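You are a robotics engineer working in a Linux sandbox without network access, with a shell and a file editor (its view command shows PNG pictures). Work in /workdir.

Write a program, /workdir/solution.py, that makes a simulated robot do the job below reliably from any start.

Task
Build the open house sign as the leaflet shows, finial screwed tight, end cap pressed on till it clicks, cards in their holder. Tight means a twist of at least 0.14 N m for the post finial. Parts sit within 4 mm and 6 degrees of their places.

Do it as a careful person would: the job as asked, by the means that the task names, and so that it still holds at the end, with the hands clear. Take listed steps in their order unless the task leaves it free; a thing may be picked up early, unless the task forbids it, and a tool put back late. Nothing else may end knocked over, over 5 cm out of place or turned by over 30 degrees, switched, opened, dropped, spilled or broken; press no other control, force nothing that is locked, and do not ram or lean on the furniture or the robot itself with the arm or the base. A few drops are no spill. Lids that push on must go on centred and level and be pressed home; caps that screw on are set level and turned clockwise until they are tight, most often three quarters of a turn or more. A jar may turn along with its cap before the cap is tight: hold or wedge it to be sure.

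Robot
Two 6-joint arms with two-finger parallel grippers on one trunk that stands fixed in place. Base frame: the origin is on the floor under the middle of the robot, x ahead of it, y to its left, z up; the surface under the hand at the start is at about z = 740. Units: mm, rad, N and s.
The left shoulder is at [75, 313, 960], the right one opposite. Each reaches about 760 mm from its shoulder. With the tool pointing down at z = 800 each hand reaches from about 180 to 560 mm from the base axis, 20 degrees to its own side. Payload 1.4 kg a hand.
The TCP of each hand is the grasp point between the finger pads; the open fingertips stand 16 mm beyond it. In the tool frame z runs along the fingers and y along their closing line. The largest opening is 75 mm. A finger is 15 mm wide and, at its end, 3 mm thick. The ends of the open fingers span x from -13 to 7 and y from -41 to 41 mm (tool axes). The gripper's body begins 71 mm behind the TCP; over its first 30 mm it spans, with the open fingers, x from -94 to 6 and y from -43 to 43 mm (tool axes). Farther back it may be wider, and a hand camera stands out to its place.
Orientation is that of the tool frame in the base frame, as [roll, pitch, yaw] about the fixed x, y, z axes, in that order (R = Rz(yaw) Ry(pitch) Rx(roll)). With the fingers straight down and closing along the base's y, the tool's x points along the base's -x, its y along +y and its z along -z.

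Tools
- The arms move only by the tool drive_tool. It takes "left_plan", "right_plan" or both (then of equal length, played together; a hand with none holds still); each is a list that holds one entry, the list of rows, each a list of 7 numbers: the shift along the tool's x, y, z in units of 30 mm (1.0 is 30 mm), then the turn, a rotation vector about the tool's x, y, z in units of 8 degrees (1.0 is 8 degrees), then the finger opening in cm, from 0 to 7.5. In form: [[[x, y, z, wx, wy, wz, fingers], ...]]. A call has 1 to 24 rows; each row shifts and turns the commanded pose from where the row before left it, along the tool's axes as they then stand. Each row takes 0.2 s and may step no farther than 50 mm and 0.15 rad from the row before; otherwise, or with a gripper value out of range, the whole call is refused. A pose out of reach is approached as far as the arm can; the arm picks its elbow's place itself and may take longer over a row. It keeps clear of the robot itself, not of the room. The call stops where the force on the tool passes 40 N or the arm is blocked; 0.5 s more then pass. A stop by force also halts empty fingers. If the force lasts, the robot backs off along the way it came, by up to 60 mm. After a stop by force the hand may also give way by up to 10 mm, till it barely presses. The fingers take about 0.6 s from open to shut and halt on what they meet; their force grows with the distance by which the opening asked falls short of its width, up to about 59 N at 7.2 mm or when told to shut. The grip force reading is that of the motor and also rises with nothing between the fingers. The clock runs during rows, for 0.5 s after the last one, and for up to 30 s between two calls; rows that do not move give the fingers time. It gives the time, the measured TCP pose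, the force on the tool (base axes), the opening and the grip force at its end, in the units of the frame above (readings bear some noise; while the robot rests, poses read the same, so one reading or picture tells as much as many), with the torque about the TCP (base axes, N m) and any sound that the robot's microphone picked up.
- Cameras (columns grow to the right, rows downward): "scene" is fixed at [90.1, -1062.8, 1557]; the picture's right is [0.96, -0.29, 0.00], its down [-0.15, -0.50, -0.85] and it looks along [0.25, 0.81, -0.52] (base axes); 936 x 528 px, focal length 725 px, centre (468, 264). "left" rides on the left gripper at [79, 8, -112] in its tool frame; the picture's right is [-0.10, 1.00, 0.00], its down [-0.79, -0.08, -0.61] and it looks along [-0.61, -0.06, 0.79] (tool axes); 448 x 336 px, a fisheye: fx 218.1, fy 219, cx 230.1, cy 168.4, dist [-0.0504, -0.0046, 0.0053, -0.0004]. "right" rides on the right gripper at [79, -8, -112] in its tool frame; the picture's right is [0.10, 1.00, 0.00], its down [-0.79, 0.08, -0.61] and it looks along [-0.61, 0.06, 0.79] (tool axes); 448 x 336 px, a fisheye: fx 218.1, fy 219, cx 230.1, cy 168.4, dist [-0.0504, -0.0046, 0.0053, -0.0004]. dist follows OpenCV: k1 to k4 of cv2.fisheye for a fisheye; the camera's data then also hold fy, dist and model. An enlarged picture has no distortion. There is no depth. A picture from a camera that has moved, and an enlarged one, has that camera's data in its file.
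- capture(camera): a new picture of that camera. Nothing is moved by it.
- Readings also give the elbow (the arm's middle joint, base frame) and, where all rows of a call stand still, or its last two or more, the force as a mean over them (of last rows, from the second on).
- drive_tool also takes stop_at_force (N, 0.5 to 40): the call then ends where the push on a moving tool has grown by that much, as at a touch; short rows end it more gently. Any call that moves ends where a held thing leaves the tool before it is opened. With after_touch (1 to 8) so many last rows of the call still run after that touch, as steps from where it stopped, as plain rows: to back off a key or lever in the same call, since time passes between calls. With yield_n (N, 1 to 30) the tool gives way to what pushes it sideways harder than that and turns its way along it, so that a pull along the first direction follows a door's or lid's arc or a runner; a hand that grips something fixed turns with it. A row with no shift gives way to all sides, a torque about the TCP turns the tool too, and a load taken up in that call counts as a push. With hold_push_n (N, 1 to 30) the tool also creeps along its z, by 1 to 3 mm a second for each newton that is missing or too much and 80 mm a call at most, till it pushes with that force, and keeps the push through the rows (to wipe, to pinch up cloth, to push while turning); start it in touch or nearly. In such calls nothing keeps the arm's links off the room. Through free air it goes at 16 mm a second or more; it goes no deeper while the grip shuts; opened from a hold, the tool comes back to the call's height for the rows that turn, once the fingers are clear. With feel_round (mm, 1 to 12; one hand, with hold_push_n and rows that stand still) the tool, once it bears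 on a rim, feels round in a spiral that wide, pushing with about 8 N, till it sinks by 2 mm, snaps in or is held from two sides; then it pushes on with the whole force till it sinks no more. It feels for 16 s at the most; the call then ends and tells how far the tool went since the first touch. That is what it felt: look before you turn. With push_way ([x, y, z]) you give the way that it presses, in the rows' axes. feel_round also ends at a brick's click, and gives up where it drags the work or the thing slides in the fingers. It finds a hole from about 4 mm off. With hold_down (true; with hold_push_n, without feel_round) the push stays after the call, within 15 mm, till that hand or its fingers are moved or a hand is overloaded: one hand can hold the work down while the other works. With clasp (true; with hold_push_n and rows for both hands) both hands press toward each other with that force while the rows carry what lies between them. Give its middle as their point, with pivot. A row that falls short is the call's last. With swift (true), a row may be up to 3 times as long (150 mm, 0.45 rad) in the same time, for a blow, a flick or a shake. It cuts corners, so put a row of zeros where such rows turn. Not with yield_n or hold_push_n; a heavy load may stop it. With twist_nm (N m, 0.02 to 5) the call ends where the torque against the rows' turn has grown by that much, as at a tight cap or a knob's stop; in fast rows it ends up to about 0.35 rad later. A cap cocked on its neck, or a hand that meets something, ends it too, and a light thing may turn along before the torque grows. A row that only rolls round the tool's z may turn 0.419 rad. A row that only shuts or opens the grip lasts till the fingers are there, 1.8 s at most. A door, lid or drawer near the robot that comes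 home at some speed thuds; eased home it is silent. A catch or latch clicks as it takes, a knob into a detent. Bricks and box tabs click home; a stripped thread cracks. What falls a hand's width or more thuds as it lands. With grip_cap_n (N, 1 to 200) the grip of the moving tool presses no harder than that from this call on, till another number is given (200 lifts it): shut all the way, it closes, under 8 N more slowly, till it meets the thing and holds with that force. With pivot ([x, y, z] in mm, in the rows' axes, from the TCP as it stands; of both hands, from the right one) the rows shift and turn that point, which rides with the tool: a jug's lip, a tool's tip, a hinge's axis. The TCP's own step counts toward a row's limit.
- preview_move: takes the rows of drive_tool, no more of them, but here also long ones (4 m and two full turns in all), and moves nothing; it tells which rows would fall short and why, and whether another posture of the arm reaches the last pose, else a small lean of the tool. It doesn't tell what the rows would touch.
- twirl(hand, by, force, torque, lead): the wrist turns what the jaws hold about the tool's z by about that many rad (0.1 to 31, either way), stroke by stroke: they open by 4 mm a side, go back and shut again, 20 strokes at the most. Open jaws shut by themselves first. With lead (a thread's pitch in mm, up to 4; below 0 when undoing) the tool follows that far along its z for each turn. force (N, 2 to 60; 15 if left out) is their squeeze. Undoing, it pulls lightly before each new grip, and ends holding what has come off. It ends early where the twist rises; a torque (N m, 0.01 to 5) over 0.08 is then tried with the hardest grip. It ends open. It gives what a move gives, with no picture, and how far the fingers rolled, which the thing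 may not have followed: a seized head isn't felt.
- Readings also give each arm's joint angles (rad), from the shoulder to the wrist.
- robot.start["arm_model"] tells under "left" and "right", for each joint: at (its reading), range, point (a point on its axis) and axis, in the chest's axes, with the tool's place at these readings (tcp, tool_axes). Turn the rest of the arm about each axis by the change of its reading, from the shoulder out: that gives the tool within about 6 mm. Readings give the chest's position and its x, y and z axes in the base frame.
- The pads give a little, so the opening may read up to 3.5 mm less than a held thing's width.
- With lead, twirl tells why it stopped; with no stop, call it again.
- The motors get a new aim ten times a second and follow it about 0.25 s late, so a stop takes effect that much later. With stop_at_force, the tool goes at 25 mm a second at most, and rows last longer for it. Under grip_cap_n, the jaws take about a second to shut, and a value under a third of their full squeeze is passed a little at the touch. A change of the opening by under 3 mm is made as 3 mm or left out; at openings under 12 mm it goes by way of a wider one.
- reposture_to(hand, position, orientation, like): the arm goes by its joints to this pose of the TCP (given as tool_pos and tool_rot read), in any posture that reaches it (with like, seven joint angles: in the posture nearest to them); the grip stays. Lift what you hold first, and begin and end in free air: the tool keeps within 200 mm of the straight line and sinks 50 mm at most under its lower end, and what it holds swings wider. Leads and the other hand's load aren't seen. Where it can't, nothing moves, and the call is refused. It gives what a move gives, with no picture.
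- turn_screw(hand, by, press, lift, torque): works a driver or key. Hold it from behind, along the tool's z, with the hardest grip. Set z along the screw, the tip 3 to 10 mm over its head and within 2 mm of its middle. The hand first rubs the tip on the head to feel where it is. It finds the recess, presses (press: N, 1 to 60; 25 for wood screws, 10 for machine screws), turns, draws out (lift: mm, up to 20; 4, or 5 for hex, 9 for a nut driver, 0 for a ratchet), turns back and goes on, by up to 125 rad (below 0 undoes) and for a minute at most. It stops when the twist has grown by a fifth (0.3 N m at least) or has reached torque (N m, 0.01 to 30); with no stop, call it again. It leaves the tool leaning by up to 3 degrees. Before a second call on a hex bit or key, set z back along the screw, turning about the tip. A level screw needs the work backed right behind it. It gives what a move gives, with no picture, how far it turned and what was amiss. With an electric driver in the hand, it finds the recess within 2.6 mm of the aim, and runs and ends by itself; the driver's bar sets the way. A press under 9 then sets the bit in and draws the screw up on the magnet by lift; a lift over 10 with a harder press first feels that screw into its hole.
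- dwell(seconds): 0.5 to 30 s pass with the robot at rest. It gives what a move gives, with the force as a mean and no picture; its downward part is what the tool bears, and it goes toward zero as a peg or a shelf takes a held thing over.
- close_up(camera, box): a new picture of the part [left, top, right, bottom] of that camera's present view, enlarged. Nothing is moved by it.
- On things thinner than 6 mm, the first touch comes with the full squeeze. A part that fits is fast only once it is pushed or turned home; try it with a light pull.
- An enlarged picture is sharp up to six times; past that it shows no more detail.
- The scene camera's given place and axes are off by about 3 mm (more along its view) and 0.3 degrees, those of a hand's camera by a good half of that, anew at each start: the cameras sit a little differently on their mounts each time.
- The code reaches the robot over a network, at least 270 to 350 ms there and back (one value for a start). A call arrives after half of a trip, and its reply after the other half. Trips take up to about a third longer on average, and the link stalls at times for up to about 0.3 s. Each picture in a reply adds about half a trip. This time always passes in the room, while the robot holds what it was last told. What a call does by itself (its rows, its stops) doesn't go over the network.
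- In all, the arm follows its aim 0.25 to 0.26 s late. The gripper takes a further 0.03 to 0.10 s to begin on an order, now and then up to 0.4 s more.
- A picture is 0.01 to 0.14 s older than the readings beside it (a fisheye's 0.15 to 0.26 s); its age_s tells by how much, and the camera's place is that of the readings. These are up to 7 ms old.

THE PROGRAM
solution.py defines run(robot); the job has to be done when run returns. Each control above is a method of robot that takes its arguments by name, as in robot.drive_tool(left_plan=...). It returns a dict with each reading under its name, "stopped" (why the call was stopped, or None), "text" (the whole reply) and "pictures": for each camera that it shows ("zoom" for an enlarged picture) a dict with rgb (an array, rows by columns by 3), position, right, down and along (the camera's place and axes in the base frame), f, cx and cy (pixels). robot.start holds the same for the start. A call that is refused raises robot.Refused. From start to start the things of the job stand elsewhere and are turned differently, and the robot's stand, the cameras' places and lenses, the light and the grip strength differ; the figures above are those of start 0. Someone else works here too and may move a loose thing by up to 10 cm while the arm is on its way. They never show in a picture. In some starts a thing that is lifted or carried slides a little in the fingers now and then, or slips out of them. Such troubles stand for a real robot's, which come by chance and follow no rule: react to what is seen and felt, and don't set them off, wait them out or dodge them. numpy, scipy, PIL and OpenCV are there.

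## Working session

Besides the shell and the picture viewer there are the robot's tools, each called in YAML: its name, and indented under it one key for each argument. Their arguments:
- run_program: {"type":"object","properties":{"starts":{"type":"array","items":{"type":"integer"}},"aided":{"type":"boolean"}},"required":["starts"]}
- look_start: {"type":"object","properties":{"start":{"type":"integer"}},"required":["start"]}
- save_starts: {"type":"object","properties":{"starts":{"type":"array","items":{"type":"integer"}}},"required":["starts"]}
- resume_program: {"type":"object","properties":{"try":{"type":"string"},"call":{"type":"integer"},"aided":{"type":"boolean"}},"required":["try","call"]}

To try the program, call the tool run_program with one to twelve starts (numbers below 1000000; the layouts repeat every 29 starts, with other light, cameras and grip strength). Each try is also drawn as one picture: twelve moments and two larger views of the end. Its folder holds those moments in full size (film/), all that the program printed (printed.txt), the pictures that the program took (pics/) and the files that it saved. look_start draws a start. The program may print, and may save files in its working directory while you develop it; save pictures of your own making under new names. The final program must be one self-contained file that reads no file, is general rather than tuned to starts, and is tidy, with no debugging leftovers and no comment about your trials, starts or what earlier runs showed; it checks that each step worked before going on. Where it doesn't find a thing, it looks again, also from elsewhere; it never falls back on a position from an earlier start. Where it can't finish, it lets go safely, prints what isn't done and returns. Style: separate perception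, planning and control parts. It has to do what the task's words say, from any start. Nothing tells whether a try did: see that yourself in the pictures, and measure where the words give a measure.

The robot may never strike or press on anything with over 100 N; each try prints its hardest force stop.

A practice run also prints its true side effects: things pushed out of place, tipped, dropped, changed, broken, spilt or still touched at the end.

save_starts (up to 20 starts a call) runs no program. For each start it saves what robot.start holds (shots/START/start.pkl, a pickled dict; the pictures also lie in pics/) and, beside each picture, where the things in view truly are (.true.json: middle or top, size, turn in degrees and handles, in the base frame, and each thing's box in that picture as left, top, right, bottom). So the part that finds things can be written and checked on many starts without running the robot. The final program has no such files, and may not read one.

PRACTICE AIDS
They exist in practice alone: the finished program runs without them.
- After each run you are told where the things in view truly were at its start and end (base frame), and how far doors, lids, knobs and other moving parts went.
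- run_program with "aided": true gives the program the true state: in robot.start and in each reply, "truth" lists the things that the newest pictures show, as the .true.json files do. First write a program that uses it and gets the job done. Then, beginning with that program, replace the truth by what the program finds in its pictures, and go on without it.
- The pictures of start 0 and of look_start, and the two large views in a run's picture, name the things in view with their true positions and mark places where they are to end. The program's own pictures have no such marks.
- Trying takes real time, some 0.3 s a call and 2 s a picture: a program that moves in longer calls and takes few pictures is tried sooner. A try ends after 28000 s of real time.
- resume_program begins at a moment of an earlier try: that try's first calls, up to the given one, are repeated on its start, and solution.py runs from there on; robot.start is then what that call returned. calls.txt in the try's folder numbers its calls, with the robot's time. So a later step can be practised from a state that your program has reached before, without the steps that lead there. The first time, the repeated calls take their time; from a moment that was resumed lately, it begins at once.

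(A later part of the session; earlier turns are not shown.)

```bash
cd /workdir && wc -l src/*.py dev.py exp/r1.py exp/mock.py && cat mocks.sh ms.sh go.sh mk.sh tr.sh fs.sh && (nohup ./mocks.sh $(seq 0 14) > /tmp/mocks.out 2>&1 &)
```

```text
   132 src/00_head.py
   206 src/10_shape.py
   122 src/15_parts.py
   158 src/20_kin.py
   217 src/30_view.py
   207 src/35_belief.py
    79 src/37_find.py
   125 src/38_eyes.py
    69 src/50_space.py
   109 src/52_path.py
   452 src/55_grasp.py
   253 src/60_hands.py
   610 src/70_job.py
    58 dev.py
    26 exp/r1.py
    94 exp/mock.py
  2917 total
#!/bin/bash
# mocks.sh layouts...   (uses a private copy of the build)
cd /workdir; mkdir -p /tmp/mk; { cat src/*.py dev.py; echo "CP=None;TODO=STEPS;ATTEMPTS=${AT:-2}"; cat exp/r1.py; } > /tmp/mk/solution.py
printf '%s\n' "$@" | OMP_NUM_THREADS=1 OPENBLAS_NUM_THREADS=1 SOL=/tmp/mk xargs -P2 -I{} sh -c "python3 exp/mock.py {} $PARTS > /tmp/mk/{}.log 2>&1"
#!/bin/bash
# ms.sh prefix: one line per try with its troubles
for d in $(ls -dv /workdir/runs/$1*); do echo "${d##*/} $(tail -1 $d/trace.txt | cut -d' ' -f2) $(grep -c PLACED $d/trace.txt) $(grep -E 'END|TROUBLE' $d/trace.txt | cut -d' ' -f3- | sed -E 's/TROUBLE (the )?//; s/no way is found to bring the (.*) to its place/NOWAY \1/; s/a move was stopped.*(left the tool).*/DROP/; s/a move was stopped.*(limit).*/FORCE/' | uniq -c | sed -E 's/^ *1 //; s/^ *//' | tr '\n' '|' | cut -c1-${W:-230})"; done
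#!/bin/bash
# go.sh [checkpoint] [todo...]
cd /workdir; cp=${1:-}; shift
{ [ -n "$cp" ] && [ "$cp" != - ] && echo "CP='/workdir/runs/$cp.pkl'" || echo "CP=None"; [ -n "$1" ] && echo "TODO='$*'.split()" || echo "TODO=STEPS"; } > exp/cfg.py
./mk.sh exp/cfg.py exp/r1.py
#!/bin/bash
cat /workdir/src/*.py /workdir/dev.py "$@" > /workdir/solution.py && python3 -m py_compile /workdir/solution.py
#!/bin/bash
# tr.sh run [pattern]
for d in $(ls -d /workdir/runs/$1*); do [ $(ls -d /workdir/runs/$1*|wc -l) -gt 1 ] && echo "== ${d##*/}"
grep -E "${2:-.}" $d/trace.txt | cut -d' ' -f${F:-3}- | sed -E 's/([0-9]\.[0-9])[0-9]/\1/g; s/ +/ /g; s/\[ /[/g; s/ \]/]/g; s/-?\b0\.0?([] ])/0\1/g' | cut -c1-${W:-150} | tail -${T:-1000}; done
#!/bin/bash
# fs.sh run cols scale n...
r=$(ls -d /workdir/runs/$1*|head -1); c=$2; s=$3; shift 3
python3 /workdir/sheet.py /workdir/v/a.png $c $s $(for n in "$@"; do printf "$r/f%03d.jpg " $n; done)
```

```bash
cd /workdir && cat src/00_head.py src/10_shape.py src/15_parts.py
```

```text
"""Builds the open house sign: post, arm, peg, panel, end cap, rider, finial, holder, cards.

The file has five parts: geometry, models, perception, planning and control, followed by the
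steps of the job. Lengths are in mm, angles in rad, forces in N; poses are 4 x 4 matrices.
"""
import contextlib
import copy
import functools
import itertools
from dataclasses import dataclass, replace

import cv2
import numpy as np
from scipy import ndimage
from scipy.sparse.csgraph import dijkstra
from scipy.spatial import ConvexHull
from scipy.spatial.transform import Rotation

# ======================================================================================
# Geometry
# ======================================================================================

X, Y, Z = np.eye(3)
DEG = np.pi / 180


def unit(v):
    v = np.asarray(v, float)
    return v / np.maximum(np.linalg.norm(v, axis=-1, keepdims=True), 1e-12)


def norm(v):
    return np.linalg.norm(v, axis=-1)


def dot(a, b):
    return (a * b).sum(-1)


def rot(vector):
    return Rotation.from_rotvec(np.array(vector, float)).as_matrix()


def rotvec(matrix):
    return Rotation.from_matrix(matrix).as_rotvec()


def pose(position=(0, 0, 0), axes=np.eye(3)):
    position, axes = np.asarray(position, float), np.asarray(axes, float)
    out = np.zeros(np.broadcast_shapes(position.shape[:-1], axes.shape[:-2]) + (4, 4))
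    out[..., :3, :3], out[..., :3, 3], out[..., 3, 3] = axes, position, 1
    return out


def inv(frame):
    axes = np.swapaxes(frame[..., :3, :3], -1, -2)
    return pose(-(axes @ frame[..., :3, 3:])[..., 0], axes)


def apply(frame, points):
    """Points given in a frame, in the axes in which that frame is given."""
    points = np.asarray(points, float)
    if frame.ndim == 2:
        return points @ frame[:3, :3].T + frame[:3, 3]
    return points @ np.swapaxes(frame[..., :3, :3], -1, -2) + frame[..., None, :3, 3]


def shifted(frame, step):
    return pose(step) @ frame


def turned(frame, vector, about=None):
    """The frame turned by a rotation vector about a point (its own origin by default)."""
    about = frame[:3, 3] if about is None else np.asarray(about, float)
    return pose(about, rot(vector)) @ pose(-about) @ frame


def nudged(frame, twist):
    return shifted(turned(frame, twist[3:]), twist[:3])


def difference(goal, frame):
    """The twist by which nudged() takes the frame to the goal."""
    return np.r_[goal[:3, 3] - frame[:3, 3], rotvec(goal[:3, :3] @ frame[:3, :3].T)]


def alike(one, other, mm, degrees):
    twist = difference(one, other)
    return norm(twist[:3]) < mm and norm(twist[3:]) < degrees * DEG


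def between(start, end, share):
    return nudged(start, share * difference(end, start))


def swing(a, b):
    """The shortest rotation vector that takes direction a to direction b."""
    normal = np.cross(a, b)
    return unit(normal) * np.arctan2(norm(normal), np.dot(a, b))


def wrap(angle):
    return (angle + np.pi) % (2 * np.pi) - np.pi


def screw(twist):
    """The small motion of a frame for a twist given in its own axes."""
    twist = np.asarray(twist, float)
    return pose(twist[..., :3], rot(twist[..., 3:]))


def unscrew(frame):
    return np.r_[frame[:3, 3], rotvec(frame[:3, :3])]


def adjoint(frame):
    """Takes a twist in a frame's own axes to the axes in which that frame is given."""
    out = np.kron(np.eye(2), frame[:3, :3])
    out[:3, 3:] = np.cross(frame[:3, 3], frame[:3, :3].T).T
    return out


def spread(mm, degrees):
    """A covariance of twists from standard deviations (one for all axes, or one for each)."""
    return np.diag(np.r_[np.ones(3) * mm, np.ones(3) * degrees * DEG] ** 2)


def in_own_axes(frame, covariance):
    back = np.kron(np.eye(2), frame[:3, :3].T)
    return back @ covariance @ back.T


# ======================================================================================
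# Models: shapes
# ======================================================================================

GREEN, WHITE, BROWN, TAN, BRASS, TEAL, RED, BLACK, LABEL, ANY = range(10)


def corners(low, high):
    return np.array(list(itertools.product(*zip(low, high))), float)


def circle(count):
    angles = (np.arange(count) + 0.5) * 2 * np.pi / count
    return np.stack([np.cos(angles), np.sin(angles), 0 * angles], 1)


def carve(low, high, cut_low, cut_high):
    """The boxes that remain of a box when another is cut out of it."""
    if (cut_low >= high).any() or (cut_high <= low).any():
        return [(low, high)]
    low, high, rest = low.copy(), high.copy(), []
    for k in (2, 0, 1):
        if cut_low[k] > low[k]:
            rest.append((low.copy(), np.where(np.arange(3) == k, cut_low, high)))
            low[k] = cut_low[k]
        if cut_high[k] < high[k]:
            rest.append((np.where(np.arange(3) == k, cut_high, low), high.copy()))
            high[k] = cut_high[k]
    return rest


class Shape:
    """A rigid thing: convex solids, which hide and touch, and points on its edges, which are seen.

    An edge point is a row of: place, tangent, the normals of both faces, fillet radius, edge number.
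    """

    STEP = 0.8

    def __init__(self):
        self.planes, self.first, self.paints = np.zeros((0, 4)), [], []
        self.vertices, self.edges = np.zeros((0, 3)), np.zeros((0, 14))
        self.hulls, self.rods, self.domes, self.count = [], [], [], 0

    def solid(self, points, paint):
        planes = np.unique(ConvexHull(points).equations.round(5), axis=0)
        self.first.append(len(self.planes))
        self.planes = np.vstack([self.planes, planes])
        self.paints.append(paint)
        self.hulls.append(np.array(points, float))
        self.vertices = np.vstack([self.vertices, points])
        self.low, self.high = self.vertices.min(0), self.vertices.max(0)
        self.middle = (self.low + self.high) / 2
        self.radius = norm(self.vertices - self.middle).max()
        return self

    @staticmethod
    def rows(points, tangents, normal_a, normal_b, fillet, number):
        columns = np.broadcast_arrays(points, tangents, normal_a, normal_b)
        return np.hstack([*columns, np.tile([fillet, number], (len(points), 1))])

    def edge(self, points, tangents, normal_a, normal_b, fillet=0.0):
        self.count += 1
        self.edges = np.vstack([self.edges, self.rows(points, tangents, normal_a, normal_b, fillet, self.count)])

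    def line(self, start, end, normal_a, normal_b, fillet=0.0):
        way, length = unit(end - start), norm(end - start)
        along = np.arange(fillet + 0.7, length - fillet - 0.5, self.STEP)
        self.edge(start + along[:, None] * way, way, normal_a, normal_b, fillet)

    def block(self, low, high, paint, fillet=0.0, pockets=()):
        """A box; a pocket is a box cut out of it, open where it reaches a face."""
        low, high = np.array(low, float), np.array(high, float)
        boxes, eye = [(low, high)], np.eye(3)
        for cut in [None, *pockets]:
            ends = np.array([low, high] if cut is None else cut, float)
            for k, a, b in itertools.product(range(3), (0, 1), (0, 1)):
                i, j = (k + 1) % 3, (k + 2) % 3
                open_i, open_j = ends[a, i] == (low, high)[a][i], ends[b, j] == (low, high)[b][j]
                if cut is None or not (open_i and open_j):
                    at = ends[a, i] * eye[i] + ends[b, j] * eye[j]
                    self.line(at + ends[0, k] * eye[k], at + ends[1, k] * eye[k],
                              eye[i] * (1 if open_i == a else -1), eye[j] * (1 if open_j == b else -1),
                              fillet if cut is None else 0.0)
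            if cut is not None:
                boxes = [piece for box in boxes for piece in carve(*box, *ends)]
        for box in boxes:
            self.solid(corners(*box), paint)
        return self

    def sticker(self, low, high, paint, normal):
        """A printed rectangle on a face."""
        points = np.unique(corners(low, high), axis=0)
        for a, b in ((0, 1), (1, 3), (3, 2), (2, 0)):
            self.line(points[a], points[b], normal, normal)
        return self.solid(np.vstack([points - 0.2 * normal, points + 0.02 * normal]), paint)

    def ring(self, frame, radius, normal_a, normal_b, fillet=0.0):
        """A circle round a frame's z; the faces' normals are given as (outward, along z)."""
        out = circle(int(2 * np.pi * radius / self.STEP)) @ frame[:3, :3].T
        axis = frame[:3, 2]
        for arc in np.array_split(out, 4):
            self.edge(frame[:3, 3] + radius * arc, np.cross(axis, arc), normal_a[0] * arc + normal_a[1] * axis,
                      normal_b[0] * arc + normal_b[1] * axis, fillet)
        return self

    def hole(self, at, normal, radius):
        return self.ring(pose(at, rot(swing(Z, normal))), radius, (0, np.sign(normal.sum())), (-1, 0))

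    def rod(self, frame, profile, paint, fillet=0.0):
        """A convex turned piece round a frame's z; the profile lists (radius, height) upward."""
        profile = np.array(profile, float)
        steps = unit(np.diff(profile, axis=0))
        normals = [(0, -1), *zip(steps[:, 1], -steps[:, 0]), (0, 1)]
        for k, (radius, height) in enumerate(profile):
            self.ring(frame @ pose(height * Z), radius, normals[k], normals[k + 1], fillet)
            if k and radius == profile[k - 1, 0]:
                self.rods.append((frame, radius, np.arange(profile[k - 1, 1] + 0.7, height - 0.5, self.STEP)))
        return self.solid(apply(frame, np.vstack([r * circle(14) + h * Z for r, h in profile])), paint)

    def dome(self, centre, radii, paint):
        """An ellipsoid."""
        self.domes.append((np.array(centre, float), np.array(radii, float)))
        globe = [np.cos(a) * circle(12) + np.sin(a) * Z for a in np.linspace(-1.35, 1.35, 7)]
        return self.solid(centre + np.vstack(globe) * radii, paint)

    def wedge(self, points, paint):
        """The convex hull of points, with its sharp edges."""
        hull = ConvexHull(points)
        for a, neighbours in enumerate(hull.neighbors):
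            for b in neighbours[neighbours > a]:
                if hull.equations[a, :3] @ hull.equations[b, :3] < 0.9:
                    ends = hull.points[np.intersect1d(hull.simplices[a], hull.simplices[b])]
                    self.line(*ends, hull.equations[a, :3], hull.equations[b, :3])
        return self.solid(hull.points, paint)

    def rims(self, eye):
        """Edge points where the round faces turn away from an eye."""
        rows = []
        for frame, radius, heights in self.rods:
            seen = apply(inv(frame), eye)
            for side in (-1, 1) if norm(seen[:2]) > radius else ():
                angle = np.arctan2(seen[1], seen[0]) + side * np.arccos(radius / norm(seen[:2]))
                out = frame[:3, :2] @ (np.cos(angle), np.sin(angle))
                points = frame[:3, 3] + radius * out + heights[:, None] * frame[:3, 2]
                sight = unit(eye - points)
                rows.append(self.rows(points, frame[:3, 2], out + sight, out - sight, 0, -1 - len(rows)))
        for centre, radii in self.domes:
            seen = (eye - centre) / radii
            near = min(1 / norm(seen), 1.0)
            around = circle(int(2 * np.pi * radii.max() / self.STEP)) @ rot(swing(Z, unit(seen))).T
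            for arc in np.array_split(around, 6):
                out = near * unit(seen) + np.sqrt(1 - near ** 2) * arc
                points, normals = centre + out * radii, unit(out / radii)
                sight = unit(eye - points)
                rows.append(self.rows(points, np.cross(normals, sight), normals + sight, normals - sight, 0,
                                      -1 - len(rows)))
        return rows

    def outline(self, eye):
        """Edge points that face an eye: places as if sharp, true places, tangents, blur and edge numbers."""
        rows = np.vstack([self.edges, *self.rims(eye)])
        sight = unit(eye - rows[:, :3])
        facing = np.stack([dot(rows[:, 6:9], sight), dot(rows[:, 9:12], sight)])
        keep = facing.max(0) > 0.02
        rows, sight, crease = rows[keep], sight[keep], facing.min(0)[keep] > 0.02
        sharp, tangents, both, fillet = rows[:, :3], rows[:, 3:6], rows[:, 6:9] + rows[:, 9:12], rows[:, 12:13]
        out = unit(np.cross(tangents, sight))
        out = np.where(crease[:, None], unit(both), out * np.sign(dot(out, both))[:, None])
        blur = fillet[:, 0] * np.where(crease, 0.4, 0.06) + 0.15 * (rows[:, 13] < 0)
        return sharp, sharp + fillet * (out - both), tangents, blur, rows[:, 13]

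    def cast(self, eye, rays):
        """How far unit rays from an eye go till they hit the shape, and the paint there."""
        far, paint = np.full(len(rays), np.inf), np.full(len(rays), ANY)
        with np.errstate(divide="ignore", invalid="ignore"):
            a, b = (self.low - eye) / rays, (self.high - eye) / rays
            near = np.flatnonzero(np.maximum(np.minimum(a, b).max(1), 0) < np.maximum(a, b).min(1))
            if len(near):
                slope = self.planes[:, :3] @ rays[near].T
                cross = -(self.planes[:, :3] @ eye + self.planes[:, 3] + 0.04)[:, None] / slope
                enter = np.maximum.reduceat(np.where(slope < 0, cross, -np.inf), self.first)
                leave = np.minimum.reduceat(np.where(slope >= 0, cross, np.inf), self.first)
                enter[~((enter < leave) & (enter > 0))] = np.inf
                far[near], paint[near] = enter.min(0), np.array(self.paints)[enter.argmin(0)]
        return far, paint

    def distance(self, points):
        """A lower bound of the distance from points to the shape; below 0 inside it."""
        heights = self.planes[:, :3] @ points.T + self.planes[:, 3:]
        return np.maximum.reduceat(heights, self.first).min(0)

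    def skin(self, spacing):
        """Points spread over the shape, corners first; spacing gives their distance at given points."""
        points = [self.vertices]
        for hull in self.hulls:
            for a, b, c in hull[ConvexHull(hull).simplices]:
                for start, end in ((a, b), (b, c), (c, a), (a, (b + c) / 2), (b, (c + a) / 2), (c, (a + b) / 2)):
                    points.append(np.linspace(start, end, int(norm(end - start) / 2) + 2))
        points, kept = np.vstack(points), []
        while len(points):
            kept.append(points[0])
            points = points[norm(points - points[0]) > spacing(points[0])]
        return np.array(kept)


# ======================================================================================
# Models: the parts of the sign
# ======================================================================================
# A part's frame is as in the finished sign: x along the sign's arm, z up.

TABLE_TOP = 740.0
UPRIGHT, ON_SIDE, ON_END, INVERTED = np.eye(3), rot(X * np.pi / 2), rot(-Y * np.pi / 2), rot(X * np.pi)


@dataclass
class Part:
    """A part's looks, where it may be pinched, and how it joins its host."""

    shape: Shape
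    paint: int                 # the colour by which it is found
    symmetry: int              # turns about z that leave it the same
    rests: tuple = (UPRIGHT,)  # ways to stand or lie, the usual one first
    pinches: tuple = ()        # (middle, closing line, width, cost)
    host: str = None
    seat: np.ndarray = None    # its pose in the host's frame
    way: np.ndarray = None     # the way in, in the host's frame
    travel: float = 0.0        # from the first touch to the seat
    noses: tuple = ((0, 0, 0),)  # the points of the part that enter, one after the other
    corner: tuple = None       # from the nose to a corner, if it is to enter corner first
    hollow: bool = False       # the nose goes round its host, not into it
    steady: tuple = (0,)       # the costs of setting it down in the first of these ways
    bite: float = 4.0          # this deep in a mouth, it is surely in
    spare: float = 0.0         # it may be let go this far short of the seat
    lift: float = 0.0          # on its way in it rides this far above the seat
    yaws: tuple = (0, 360)     # the range of degrees by which it may be turned in its usual rest
    footing: float = 0.0       # it stands only in the rack, this far above the table

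    @property
    def round(self):
        return self.symmetry > 2

    @property
    def turns(self):
        return pose(axes=rot(np.arange(self.symmetry)[:, None] * Z * 2 * np.pi / self.symmetry))


def make_parts():
    base = Shape().block((-130, -65, 0), (130, 65, 22), BROWN, 3, [((-109.7, -52.7, 17), (-10.3, -25.3, 22))])
    base.block((-108, 2, 18), (-62, 48, 56), WHITE, 3, [((-99.3, 10.7, 18), (-70.7, 39.3, 56))])
    base.sticker((5, -49, 22.5), (115, -31, 22.5), LABEL, Z)
    rack = Shape().block((-80, -65, 0), (80, 65, 18), TAN, 1, [((-70.4, -53.2, 4), (21.3, -38.3, 18))])
    rack.hole((57.5, -30, 18), Z, 4.5)
    leaflet = Shape().wedge([(x, y, z) for x in (-210, 210) for y, z in ((-97, 1), (-95, 0), (50, 265), (52, 264))], WHITE)
    leaflet.solid(np.array([(side * x, y, z) for side in (-1, 1) for x, y, z in ((208, -94, 0), (190, 45, 240), (190, 96, 0))], float), ANY)
    post = Shape().block((-14, -14, 0), (14, 14, 200), WHITE, 1.5, [((-14, -8.25, 150.2), (14, 8.25, 172.5))])
    post.rod(pose(), [(2.9, 200), (2.9, 210), (2, 211)], BRASS)
    arm = Shape().block((-56, -8, -28), (186, 8, 0), WHITE, 1, [((43, -2.85, -8), (130, 2.85, 0)),
                                                               ((-56, -8, -28), (0, 8, -22))])
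    arm.hole((-37.5, 0, 0), Z, 4.1).rod(pose((186, 0, -14), ON_END.T), [(5, 0), (5, 8.6), (3.6, 10)], BRASS)
    arm.line(np.array([-56.0, -8, -22]), np.array([-56.0, 8, -22]), -X, -Z, 1)
    for side in (-Y, Y):
        arm.line(8 * side + (-56, 0, -22), 8 * side + (0, 0, -22), side, -Z, 1)
    arm.edges = arm.edges[arm.distance(arm.edges[:, :3]) < 0.5]
    peg = Shape().rod(pose(), [(2.7, 0), (3.85, 1.3), (3.85, 26)], BRASS).rod(pose(), [(8, 26), (8, 38), (6, 40)], BRASS)
    panel = Shape().block((-65, -2.5, 0), (65, 2.5, 79), TEAL, 0.5)
    for x in (-52, 52):
        panel.block((x - 5, -12.3, 85.7), (x + 5, 12.3, 122.7), BRASS, 1, [((x - 5, -9.15, 88.8), (x + 5, 9.15, 119.7))])
        panel.solid(corners((x - 4, -2.5, 79), (x + 4, 2.5, 85.7)), BRASS)
    cap = Shape().rod(pose(), [(15, 0), (15, 11.5)], BLACK).dome((0, 0, 11.5), (15, 15, 7.5), BLACK)
    cap.edges = cap.edges[cap.edges[:, 2] < 1]
    rider = Shape().block((-42, -2.5, 0), (42, 2.5, 32), RED, 1)
    finial = Shape().rod(pose(), [(16, 0), (16, 11)], WHITE, 0.3).dome((0, 0, 27), (15, 15, 15), WHITE)
    finial.hole((0, 0, 0), -Z, 3.3)
    holder = Shape().block((-49, -13, 0), (49, 13, 28), TAN, 1, [((-45.5, -7.5, 4), (45.5, 7.5, 28))])
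    cards = Shape().block((-44.5, -6.5, 0), (44.5, 6.5, 51), WHITE, 1)
    return {
        "base": Part(base, BROWN, 1),
        "rack": Part(rack, TAN, 1),
        "leaflet": Part(leaflet, ANY, 1, yaws=(-150, -30)),
        "post": Part(post, WHITE, 2, (ON_END, ON_SIDE),
                     [((0, 0, z), line, 28, abs(z - 90) / 20) for z in (25, 80, 100, 120, 140, 185) for line in (X, Y)]
                     + [((0, 0, 160), Y, 28, 3.5)],
                     "base", pose((-85, 25, 12)), -Z, 44, corner=(14, 14, 0)),
        "arm": Part(arm, WHITE, 1, (UPRIGHT, ON_SIDE, ON_SIDE.T, INVERTED),
                    [((x, 0, -14), line, width, abs(x - 55) / 30) for x in (20, 45, 70, 95, 120, 145, 170)
                     for line, width in ((Y, 16), (Z, 28))],
                    "post", pose((14, 0, 172.3)), -X, 56, [(-56, 0, -11)], (0, 8, 11)),
        "peg": Part(peg, BRASS, 24, (UPRIGHT, rot(X * 81 * DEG), INVERTED),
                    [((x, 0, 33 + abs(x) / 2), Y, 16, abs(x) / 2) for x in (-2, 0, 2)] + [((0, 0, 8), Y, 7.7, 1)],
                    "arm", pose((-37.5, 0, -26)), -Z, 26, steady=(5, 0), spare=10),
        "panel": Part(panel, TEAL, 1, (UPRIGHT, rot(X * 83.5 * DEG), rot(-X * 83.5 * DEG)),
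                      [((x, 0, z), Y, width, cost) for x in (-52, 52)
                       for z, width, cost in ((106, 24.6, 0), (68, 5, 0.6), (40, 5, 1.5), (15, 5, 2.5))]
                      + [((x, y, 104.2), Z, 37, 12) for x in (-52, 52) for y in (-11.5, 11.5)]
                      + [((x, 0, 106), X, 10, 0.5) for x in (-52, 52)] + [((0, 0, 67), Y, 5, 0)],
                      "arm", pose((86.5, 0, -119.7)), -X, 156.5, [(-57, 0, 104.2), (47, 0, 104.2)], (0, 8, 14), True,
                      steady=(), lift=1.4, yaws=(-180, 0), footing=4),
        "cap": Part(cap, BLACK, 24, (UPRIGHT, ON_SIDE, INVERTED), [((0, 0, 8), Y, 30, 0), ((0, 0, 10), Y, 30, 0.2)],
                    "arm", pose((186, 0, -14), ON_END.T), -X, 10, bite=-1),
        "rider": Part(rider, RED, 1, (UPRIGHT, ON_SIDE, ON_SIDE.T),
                      [((x, 0, 22), Y, 5, abs(x) / 60) for x in (-32, -16, 0, 16, 32)]
                      + [((x, y, 16), Z, 32, 2) for x in (-25, 25) for y in (-4, 4)],
                      "arm", pose((86.5, 0, -8)), -Z, 8, corner=(42, 2.5, 0), steady=(), yaws=(-180, 0), footing=8),
        "finial": Part(finial, WHITE, 24, (rot(X * 93 * DEG), UPRIGHT), [((0, 0, 9), Y, 32, 0), ((0, 0, 28), Y, 30, 2)],
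                       "post", pose((0, 0, 200)), -Z, 11, steady=(1, 0), bite=-1),
        "holder": Part(holder, TAN, 2, (UPRIGHT, ON_SIDE, INVERTED),
                       [((x, 0, 16), Y, 26, abs(x) / 60) for x in (-36, -18, 0, 18, 36)]
                       + [((x, 0, 14), Z, 28, 1) for x in (-36, 0, 36)],
                       "base", pose((-60, -39, 17)), -Z, 5, corner=(49, 13, 0), bite=2.5),
        "cards": Part(cards, WHITE, 2, (UPRIGHT, ON_SIDE),
                      [((x, 0, 38), Y, 13, abs(x) / 60) for x in (-32, -16, 0, 16, 32)],
                      "holder", pose((0, 0, 4)), -Z, 24, corner=(44.5, 6.5, 0)),
    }


PARTS = make_parts()
RACK_SLOTS = {"panel": pose((0, 41.5, 4)), "rider": pose((-26, 0, 8))}
TABLE = (Shape().solid(corners((-400, -1500, 0), (1500, 1500, TABLE_TOP)), GREEN), pose())


def resting(name, rest):
    """The pose of a part that rests on the table with its middle over the origin."""
    shape = PARTS[name].shape
    floor = TABLE_TOP + PARTS[name].footing * (rest is UPRIGHT)
    return pose((floor - ((shape.vertices - shape.middle) @ rest[2]).min()) * Z, rest) @ pose(-shape.middle)
```

```bash
cd /workdir && cat src/20_kin.py src/30_view.py
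```

```text
# ======================================================================================
# Models: the robot
# ======================================================================================

SIDES = ("left", "right")
OTHER = dict(zip(SIDES, SIDES[::-1]))
WIDEST = 75.0
FINGERTIP = 16.0


def boxes(*ends):
    shape = Shape()
    for low, high in ends:
        shape.solid(corners(low, high), ANY)
    return shape


def make_finger(side):
    """A finger of the shut gripper, in the tool's frame."""
    def cut(z, x_low, x_high, y_low, y_high):
        return [(x, side * y, z) for x in (x_low, x_high) for y in (y_low, y_high)]

    cuts = [cut(FINGERTIP, -5, 6, 0, 3), cut(-8, -28, 6.5, 0, 6.5), cut(-44, -70, 7, 0, 20), cut(-55, -96, 7, 0, 25),
            cut(-74, -96, 8, 0, 26)]
    finger = Shape()
    for near, far in zip(cuts, cuts[1:]):
        finger.solid(np.array(near + far, float), BLACK)
    return finger


FINGERS = {side: make_finger(side) for side in (-1, 1)}
PALM = boxes(((-94, -48, -92), (11, 48, -68)), ((-74, -30, -200), (-14, 30, -90)))
CAMERA_BOOM = boxes(((-14, -12, -135), (80, 12, -118)), ((76, -21, -138), (104, 21, -106)))
LIMBS = {
    1: boxes(((-42, -45, -60), (42, 45, 305))),
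    2: boxes(((-40, -45, -40), (60, 45, 90)), ((40, -35, 28), (278, 35, 92))),
    3: boxes(((-32, -42, -32), (45, 42, 70)), ((36, -42, -25), (112, 42, 100))),
}
STAND = (boxes(((-140, -490, 835), (130, 490, 900)), ((-110, -55, 0), (60, 55, 1500)), ((-110, -90, 1500), (220, 90, 1900))),
         pose())


def axis_turns(axis, angles):
    i, j = (axis + 1) % 3, (axis + 2) % 3
    out = np.zeros(np.shape(angles) + (3, 3))
    out[..., axis, axis] = 1
    out[..., i, i] = out[..., j, j] = np.cos(angles)
    out[..., j, i] = np.sin(angles)
    out[..., i, j] = -out[..., j, i]
    return out


def hand_bodies(tool, gap, boom=True):
    fingers = [(finger, tool @ pose(side * gap / 2 * Y)) for side, finger in FINGERS.items()]
    return fingers + [(PALM, tool)] + [(CAMERA_BOOM, tool)] * boom


class Kinematics:
    """One arm. Its six angles are zero with the upper arm upright and the tool pointing ahead.

    flaws says how the arm differs from its drawing: the offsets of the six joints, the twist of
    its foot, and how far joints 2 to 5 sag for each N m. With no flaws it is the arm as read.
    """

    AXES = (2, 1, 1, 1, 2, 0)
    LINKS = np.array([[0, 0, 0], [20, 0, 0], [0, 0, 264], [245, 0, 60], [74, 0, 0], [0, 0, 0]], float)
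    TOOL = pose((166.3, 0, -44), rot(Y * np.pi / 2))
    WEIGHTS = ((1, 14.4, (0, 0, 132)), (2, 9.6, (122, 0, 54)), (3, 4.6, (58, 0, 54)), (4, 3.9, (0, 0, 0)),
               (5, 5.4, (75, 0, 0)))
    STIFFNESS = np.array([400, 400, 400, 17, 17, 17]) * 1000  # N mm for each rad
    READ_ZERO = np.array([0, 0, np.pi / 2, 0, np.pi / 2, 0])
    READ_INDEX = [0, 1, 3, 4, 5, 6]
    LEAST_FOLD = 0.2

    def __init__(self, side, start):
        model = start["arm_model"][side]
        mirror = -1 if side == "left" else 1
        self.origin = np.array(start["chest position"]) + np.array(model["point"][0]) * (1, 1, 0)
        self.signs = np.array([mirror, 1, 1, 1, -mirror, mirror])
        ends = self.angles(np.transpose(model["range"]))
        self.low, self.high = ends.min(0), ends.max(0)
        self.straight = -np.arctan2(self.LINKS[3, 0], self.LINKS[3, 2])
        self.low[2] = self.straight + self.LEAST_FOLD
        self.flaws = np.zeros(16)

    def angles(self, readings):
        return (np.array(readings)[..., self.READ_INDEX] - self.READ_ZERO) * self.signs

    def foot(self):
        return pose(self.origin) @ screw(self.flaws[6:12])

    def chain(self, angles):
        frame, out = self.foot(), []
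        for j, axis in enumerate(self.AXES):
            frame = frame @ pose(self.LINKS[j], axis_turns(axis, angles[..., j]))
            out.append(frame)
        return out + [frame @ self.TOOL]

    def loads(self, q):
        """The torques (N m) that the arm's weight puts on its joints."""
        frames, torques = self.chain(q), np.zeros(q.shape)
        for link, weight, at in self.WEIGHTS:
            centre = (frames[link] @ pose(at))[..., :3, 3]
            for j in range(1, min(link, 4) + 1):
                lever, axis = centre - frames[j][..., :3, 3], frames[j][..., :3, self.AXES[j]]
                torques[..., j] += weight / 1000 * (lever[..., 0] * axis[..., 1] - lever[..., 1] * axis[..., 0])
        return torques

    def play(self, q):
        """How far the joints truly are from their readings."""
        return self.flaws[:6] + self.loads(q) * np.r_[0, self.flaws[12:], 0] if self.flaws.any() else 0.0

    def frames(self, q):
        """The frames of the six links and of the tool."""
        q = np.asarray(q, float)
        return self.chain(q + self.play(q))

    def tool(self, q):
        return self.frames(q)[-1]

    def bodies(self, q, gap, boom=True):
        frames = self.frames(q)
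        return [(shape, frames[link]) for link, shape in LIMBS.items()] + hand_bodies(frames[-1], gap, boom)

    def jacobian(self, q, point=None):
        """The tool's twist (shift of a point or the TCP, then turn) for a unit turn of each joint."""
        frames = self.frames(q)
        point = frames[-1][..., :3, 3] if point is None else point
        return np.stack([np.concatenate([np.cross(f[..., :3, a], point - f[..., :3, 3]), f[..., :3, a]], -1)
                         for f, a in zip(frames, self.AXES)], -1)

    def compliance(self, q, point):
        """How far a point that moves with the tool gives way for each newton."""
        levers = self.jacobian(q, point)[..., :3, :]
        return levers / self.STIFFNESS @ np.swapaxes(levers, -1, -2)

    def solve(self, tool):
        """Joint angles for tool poses, and the room left to the nearest limit (below 0: out of reach)."""
        wrist = inv(self.foot()) @ tool @ inv(self.TOOL)
        at = wrist[..., :3, 3]
        yaw = np.arctan2(at[..., 1], at[..., 0])
        axes = axis_turns(2, -yaw) @ wrist[..., :3, :3]
        pitch = np.arctan2(-axes[..., 2, 0], axes[..., 0, 0])
        bend = np.arcsin(np.clip(axes[..., 1, 0], -1, 1))
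        roll = np.arctan2(-axes[..., 1, 2], axes[..., 1, 1])
        out = np.hypot(at[..., 0], at[..., 1]) - self.LINKS[1, 0] - self.LINKS[4, 0] * np.cos(pitch)
        up = at[..., 2] + self.LINKS[4, 0] * np.sin(pitch)
        upper, fore = self.LINKS[2, 2], norm(self.LINKS[3])
        cosine = (out ** 2 + up ** 2 - upper ** 2 - fore ** 2) / (2 * upper * fore)
        fold = np.arccos(np.clip(cosine, -1, 1))
        shoulder = np.arctan2(out, up) - np.arctan2(fore * np.sin(fold), upper + fore * np.cos(fold))
        elbow = fold + self.straight
        angles = np.stack([yaw, shoulder, elbow, wrap(pitch - shoulder - elbow), bend, roll], -1)
        q = angles - self.play(angles - self.play(angles))
        room = np.minimum(q - self.low, self.high - q).min(-1)
        return q, np.minimum(room, np.where(cosine < 1, np.inf, 1 - self.LEAST_FOLD - cosine))


# ======================================================================================
# Perception: pictures and colours
# ======================================================================================

# For each paint: its log red/green and log blue/green beyond those of the table (mean and
# covariance), and the range of its brightness as a multiple of the table's.
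PALETTE = np.array([np.concatenate(row) for _, row in sorted({
    GREEN: ((0.0, 0.0), (0.03, 0.035, 0.0), (0.25, 1.5)),
    WHITE: ((0.115, 0.10), (0.035, 0.045, 0.2), (0.48, 3.0)),
    BROWN: ((0.35, -0.07), (0.08, 0.08, -0.5), (0.15, 0.85)),
    TAN: ((0.30, -0.26), (0.06, 0.1, -0.6), (0.36, 1.6)),
    BRASS: ((0.3, -0.55), (0.1, 0.22, -0.3), (0.12, 2.4)),
    TEAL: ((-0.25, 0.15), (0.17, 0.08, -0.6), (0.25, 1.0)),
    RED: ((0.85, -0.12), (0.26, 0.16, -0.3), (0.3, 1.6)),
    BLACK: ((0.11, 0.1), (0.055, 0.075, 0.2), (0.1, 0.55)),
    LABEL: ((0.25, -0.31), (0.05, 0.09, -0.3), (0.55, 1.8)),
    ANY: ((0.0, 0.0), (99, 99, 0.0), (1e-3, 1e3)),
}.items())], np.float32)


def tone(rgb):
    """Log red/green, log blue/green and log brightness."""
    logs = np.log(rgb + np.float32(4))
    return np.stack([logs[..., 0] - logs[..., 1], logs[..., 2] - logs[..., 1], np.log(rgb.mean(-1) + 4)], -1)


def camera_pose(data):
    axes = np.array([data["right"], data["down"], data["along"]]).T
    return pose(data["position"], Rotation.from_matrix(axes).as_matrix())


class Picture:
    """A picture with its lens; points are given in the camera's frame."""

    def __init__(self, data, table_tone=None):
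        self.rgb = np.asarray(data["rgb"], np.float32)
        self.size = np.array(self.rgb.shape[1::-1])
        self.focal = np.array([data["f"], data.get("fy", data["f"])])
        self.centre = np.array([data["cx"], data["cy"]]) - 0.5
        self.bulge = np.r_[data["dist"][::-1], 1] if data.get("model") == "fisheye" else None
        self.table_tone = self.find_table_tone(table_tone)

    def find_table_tone(self, expected):
        """The tone of the green table top, against which the other colours are judged."""
        tones = tone(cv2.resize(self.rgb, None, fx=0.2, fy=0.2, interpolation=cv2.INTER_AREA)).reshape(-1, 3)
        tones = tones[tones[:, 2] > min(np.log(45), np.median(tones[:, 2]) - 0.01)]
        if expected is None:
            greenness = -1.5 * tones[:, 0] - 0.5 * tones[:, 1] - np.abs(tones[:, 0] - tones[:, 1]) / 4
            expected = np.median(tones[greenness >= np.percentile(greenness, 92)], 0)
        green = norm(tones[:, :2] - expected[:2]) < 0.06
        if green.mean() < 0.04:
            return np.r_[expected[:2], np.log(105)]
        return np.r_[np.median(tones[green, :2], 0), np.percentile(tones[green, 2], 65)]

    def likeness(self, rgb, paints):
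        """From 0 to 1: how well colours agree with paints."""
        mean_a, mean_b, wide_a, wide_b, tie, darkest, brightest = np.moveaxis(PALETTE[paints], -1, 0)
        tones = tone(rgb) - self.table_tone.astype(np.float32)
        grain = 1.2 / (rgb.mean(-1) + 4)
        a, b = (tones[..., 0] - mean_a) / np.hypot(wide_a, grain), (tones[..., 1] - mean_b) / np.hypot(wide_b, grain)
        shade = np.maximum(np.maximum(np.log(darkest) - tones[..., 2], tones[..., 2] - np.log(brightest)), 0)
        misfit = (a * a + b * b - 2 * tie * a * b) / (1 - tie * tie) + (shade / 0.12) ** 2
        return 1 / (1 + (misfit / 9) ** 2)

    def project(self, points):
        if self.bulge is None:
            flat = points[..., :2] / np.maximum(points[..., 2:], 1e-3)
        else:
            angle = np.arctan2(norm(points[..., :2]), points[..., 2])
            flat = unit(points[..., :2]) * (angle * np.polyval(self.bulge, np.minimum(angle, 1.6) ** 2))[..., None]
        return flat * self.focal + self.centre

    def rays(self, pixels):
        flat = (pixels - self.centre) / self.focal
        if self.bulge is None:
            return unit(np.concatenate([flat, np.ones_like(flat[..., :1])], -1))
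        angles = np.linspace(0, 1.6, 200)
        angle = np.interp(norm(flat), angles * np.polyval(self.bulge, angles ** 2), angles)[..., None]
        return np.concatenate([unit(flat) * np.sin(angle), np.cos(angle)], -1)

    def shows(self, pixels, margin=4):
        inside = ((pixels > margin) & (pixels < self.size - 1 - margin)).all(-1)
        return inside if self.bulge is None else inside & (norm((pixels - self.centre) / self.focal) < 0.98)

    def colours(self, pixels):
        """The colours at an array (rows by columns by 2) of pixels."""
        return cv2.remap(self.rgb, pixels.astype(np.float32), None, cv2.INTER_LINEAR, borderMode=cv2.BORDER_REPLICATE)


def cast(things, rays):
    """Distance and paint of the first hit along rays; things are (shape, pose in the camera's frame)."""
    far, paint = np.full(len(rays), np.inf), np.full(len(rays), ANY)
    for shape, frame in things:
        reach, colour = shape.cast(inv(frame)[:3, 3], rays @ frame[:3, :3])
        paint, far = np.where(reach < far, colour, paint), np.minimum(far, reach)
    return far, paint


# ======================================================================================
# Perception: fitting a shape's edges to pictures
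# ======================================================================================

class Probes:
    """The visible edge points of a shape, each with the picture's best edges across it.

    gain: how far each point moves across its edge (pixels) for a twist of the shape.
    offsets, merits: where the candidate edges lie and how well they suit (0 to 1).
    worth: how surely an edge is to be seen there.
    bearing: like gain, but for motions that take the shape's rim about equally far, and free of scale.
    """

    CANDIDATES = 4

    def __init__(self, picture, shape, frame, others, covariance, most):
        sharp, points, tangents, blur, numbers = shape.outline(inv(frame)[:3, 3])
        seen = apply(frame, points)
        pixels = picture.project(seen)
        along = picture.project(apply(frame, points + shape.STEP * tangents)) - pixels
        length = norm(along) * (picture.shows(pixels) & (seen[:, 2] > 20))
        spacing = max(3.0, length.sum() / most)
        pick = np.flatnonzero(np.diff(np.floor(np.cumsum(length) / spacing), prepend=0) > 0)
        self.count = len(pick)
        if not self.count:
            return
        sharp = apply(frame, sharp[pick])
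        across = unit(along[pick]) @ np.array([[0, 1], [-1, 0]])
        slopes = np.stack([dot(picture.project(seen[pick] + 0.1 * axis) - pixels[pick], across) / 0.1
                           for axis in np.eye(3)], -1)
        aside = unit(slopes) * np.maximum(0.9, 2 / np.maximum(norm(slopes), 0.1))[:, None]
        far, paint = cast([(shape, frame), *others], unit(np.vstack([sharp, sharp - aside, sharp + aside])))
        far, paint = far.reshape(3, -1), paint.reshape(3, -1)
        free = (far[0] > norm(sharp) - 0.6) & (far[1:].min(0) > norm(sharp) - 25)
        pick, slopes, paints, behind = pick[free], slopes[free], paint[1:, free], (far[1:] > norm(sharp) + 10)[:, free]
        self.count = len(pick)
        if not self.count:
            return
        self.pixels, own, plain = pixels[pick], slopes @ frame[:3, :3], paints[0] != paints[1]
        self.gain = np.hstack([own, np.cross(points[pick], own)])
        self.bearing = np.hstack([unit(own), np.cross(points[pick] - shape.middle, unit(own)) / shape.radius])
        self.worth = np.where(plain, 1.0, 0.45)
        self.noise = np.hypot(np.where(plain, 0.4, 0.55), norm(slopes) * np.hypot(blur[pick], 0.08))
        _, edge, counts = np.unique(numbers[pick], return_inverse=True, return_counts=True)
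        self.weights = 1 / (self.noise ** 2 * (1 + counts[edge] / 4))  # one edge's points share much of their error
        doubt = np.sqrt(np.maximum(dot(self.gain @ covariance, self.gain), 0))
        self.search(picture, across[free], paints, behind & plain, int(np.clip(3 * np.percentile(doubt, 90) + 4, 6, 90)))

    def search(self, picture, across, paints, behind, reach):
        steps = np.arange(-reach - 4, reach + 5)
        line = self.pixels[:, None] + steps[:, None] * across[:, None]
        along = across[:, None] @ np.array([[0, -1.3], [1.3, 0]])
        before, middle, after = (picture.colours(line + k * along) for k in (-1, 0, 1))
        profile = (before + middle + after) / 3
        slope = norm(ndimage.gaussian_filter1d(profile, 0.9, axis=1, order=1))
        sideways = norm(ndimage.uniform_filter1d(after - before, 3, axis=1)) / 2.6
        contrast = slope / (profile.mean(-1) + 40)
        merit = contrast ** 2 / (contrast ** 2 + 0.02 ** 2) / (1 + (sideways / (0.45 * slope + 0.3)) ** 4)
        smooth = ndimage.uniform_filter1d(profile, 2, axis=1)
        left, top, right = slope[:, 3:-5], slope[:, 4:-4], slope[:, 5:-3]
        merit = merit[:, 4:-4] * ((top > left) & (top >= right)) * picture.shows(line[:, 4:-4], 2)
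        merit *= top / (ndimage.maximum_filter1d(top, 7, axis=1) + 1e-6)
        for side, colours in enumerate((smooth[:, 2:-6], smooth[:, 7:-1])):
            right_paint, wrong_paint = (picture.likeness(colours, paints[k][:, None]) for k in (side, 1 - side))
            merit *= 0.15 + 0.85 * np.maximum(right_paint, 0.8 * behind[side][:, None] * (1 - wrong_paint))
        peaks = steps[4:-4] + np.clip(0.5 * (right - left) / np.maximum(2 * top - left - right, 1e-6), -0.5, 0.5)
        best = np.argsort(-merit * (1 - 0.3 * np.abs(steps[4:-4]) / reach), axis=1)[:, :self.CANDIDATES]
        self.offsets, self.merits = np.take_along_axis(peaks, best, 1), np.take_along_axis(merit, best, 1)


class Match:
    """The probes of several shapes and pictures, all moved by one vector of errors."""

    def __init__(self, probes, twists):
        """twists: for each set of probes, the matrix that turns the errors into its shape's twist."""
        self.gain = np.vstack([each.gain @ twist for each, twist in zip(probes, twists)])
        self.offsets, self.merits, self.noise, self.weights, self.worth = (
            np.concatenate([getattr(each, field) for each in probes]).astype(np.float32)
            for field in ("offsets", "merits", "noise", "weights", "worth"))

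    def pull(self, moves, slack=0.0):
        """For moves of the points (pixels): the support that each finds, and the way to that edge."""
        moves, sharpness = moves.astype(np.float32), -0.5 / (np.float32(slack) ** 2 + (2 * self.noise) ** 2)
        support, gaps = np.zeros_like(moves), np.zeros_like(moves)
        for offsets, merits in zip(self.offsets.T, self.merits.T):
            here = merits * np.exp(np.maximum(sharpness * (offsets - moves) ** 2, -30))
            support, gaps = np.maximum(here, support), np.where(here > support, offsets - moves, gaps)
        return support, gaps

    def best_errors(self, covariance, present, searching):
        """The best supported errors under a Gaussian belief; the probes were laid at the present ones.

        A search climbs from many drawn guesses, else it climbs from the present errors alone.
        """
        values, vectors = np.linalg.eigh(covariance)
        root = vectors * np.sqrt(np.maximum(values, 0))
        values, vectors = np.linalg.eigh(root.T @ (self.gain.T @ self.gain) @ root / len(self.gain))
        root = root @ vectors[:, values >= min(0.02 ** 2, values[-1])]
        gain, start, size = self.gain @ root, -self.gain @ present, root.shape[1]
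        worth = self.worth * min(1.0, 120 / self.worth.sum())

        def fittest(guesses, slack, count):
            scores = self.pull(start + guesses @ gain.T, slack)[0] @ worth - 0.5 * dot(guesses, guesses)
            return guesses[np.argsort(-scores)[:count]]

        guesses, slack, doubt = np.linalg.lstsq(gain, -start, rcond=None)[0][None], 1.0, np.sqrt(abs(values.sum()))
        if searching and doubt > 1:
            drawn = np.random.default_rng(0).normal(size=(int(min(60 * doubt, 1200)), size))
            drawn *= np.linspace(0.5, 1.5, len(drawn))[:, None] * (values[-size:] > 0.3)
            slack = min(doubt / 4, 10.0) + 0.5
            guesses = np.vstack([guesses, fittest(drawn, slack, 20)])
        for slack in [*np.geomspace(slack, 0.5, 9 if searching else 3), 0, 0]:
            support, gaps = self.pull(start + guesses @ gain.T, slack)
            weighted = gain.T * (support * self.weights / (1 + (slack / 4 / self.noise) ** 2))[:, None]
            guesses = guesses + np.linalg.solve(weighted @ gain + np.eye(size),
                                                weighted @ gaps[..., None] - guesses[..., None])[..., 0]
        return root @ fittest(guesses, 0, 1)[0]
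```

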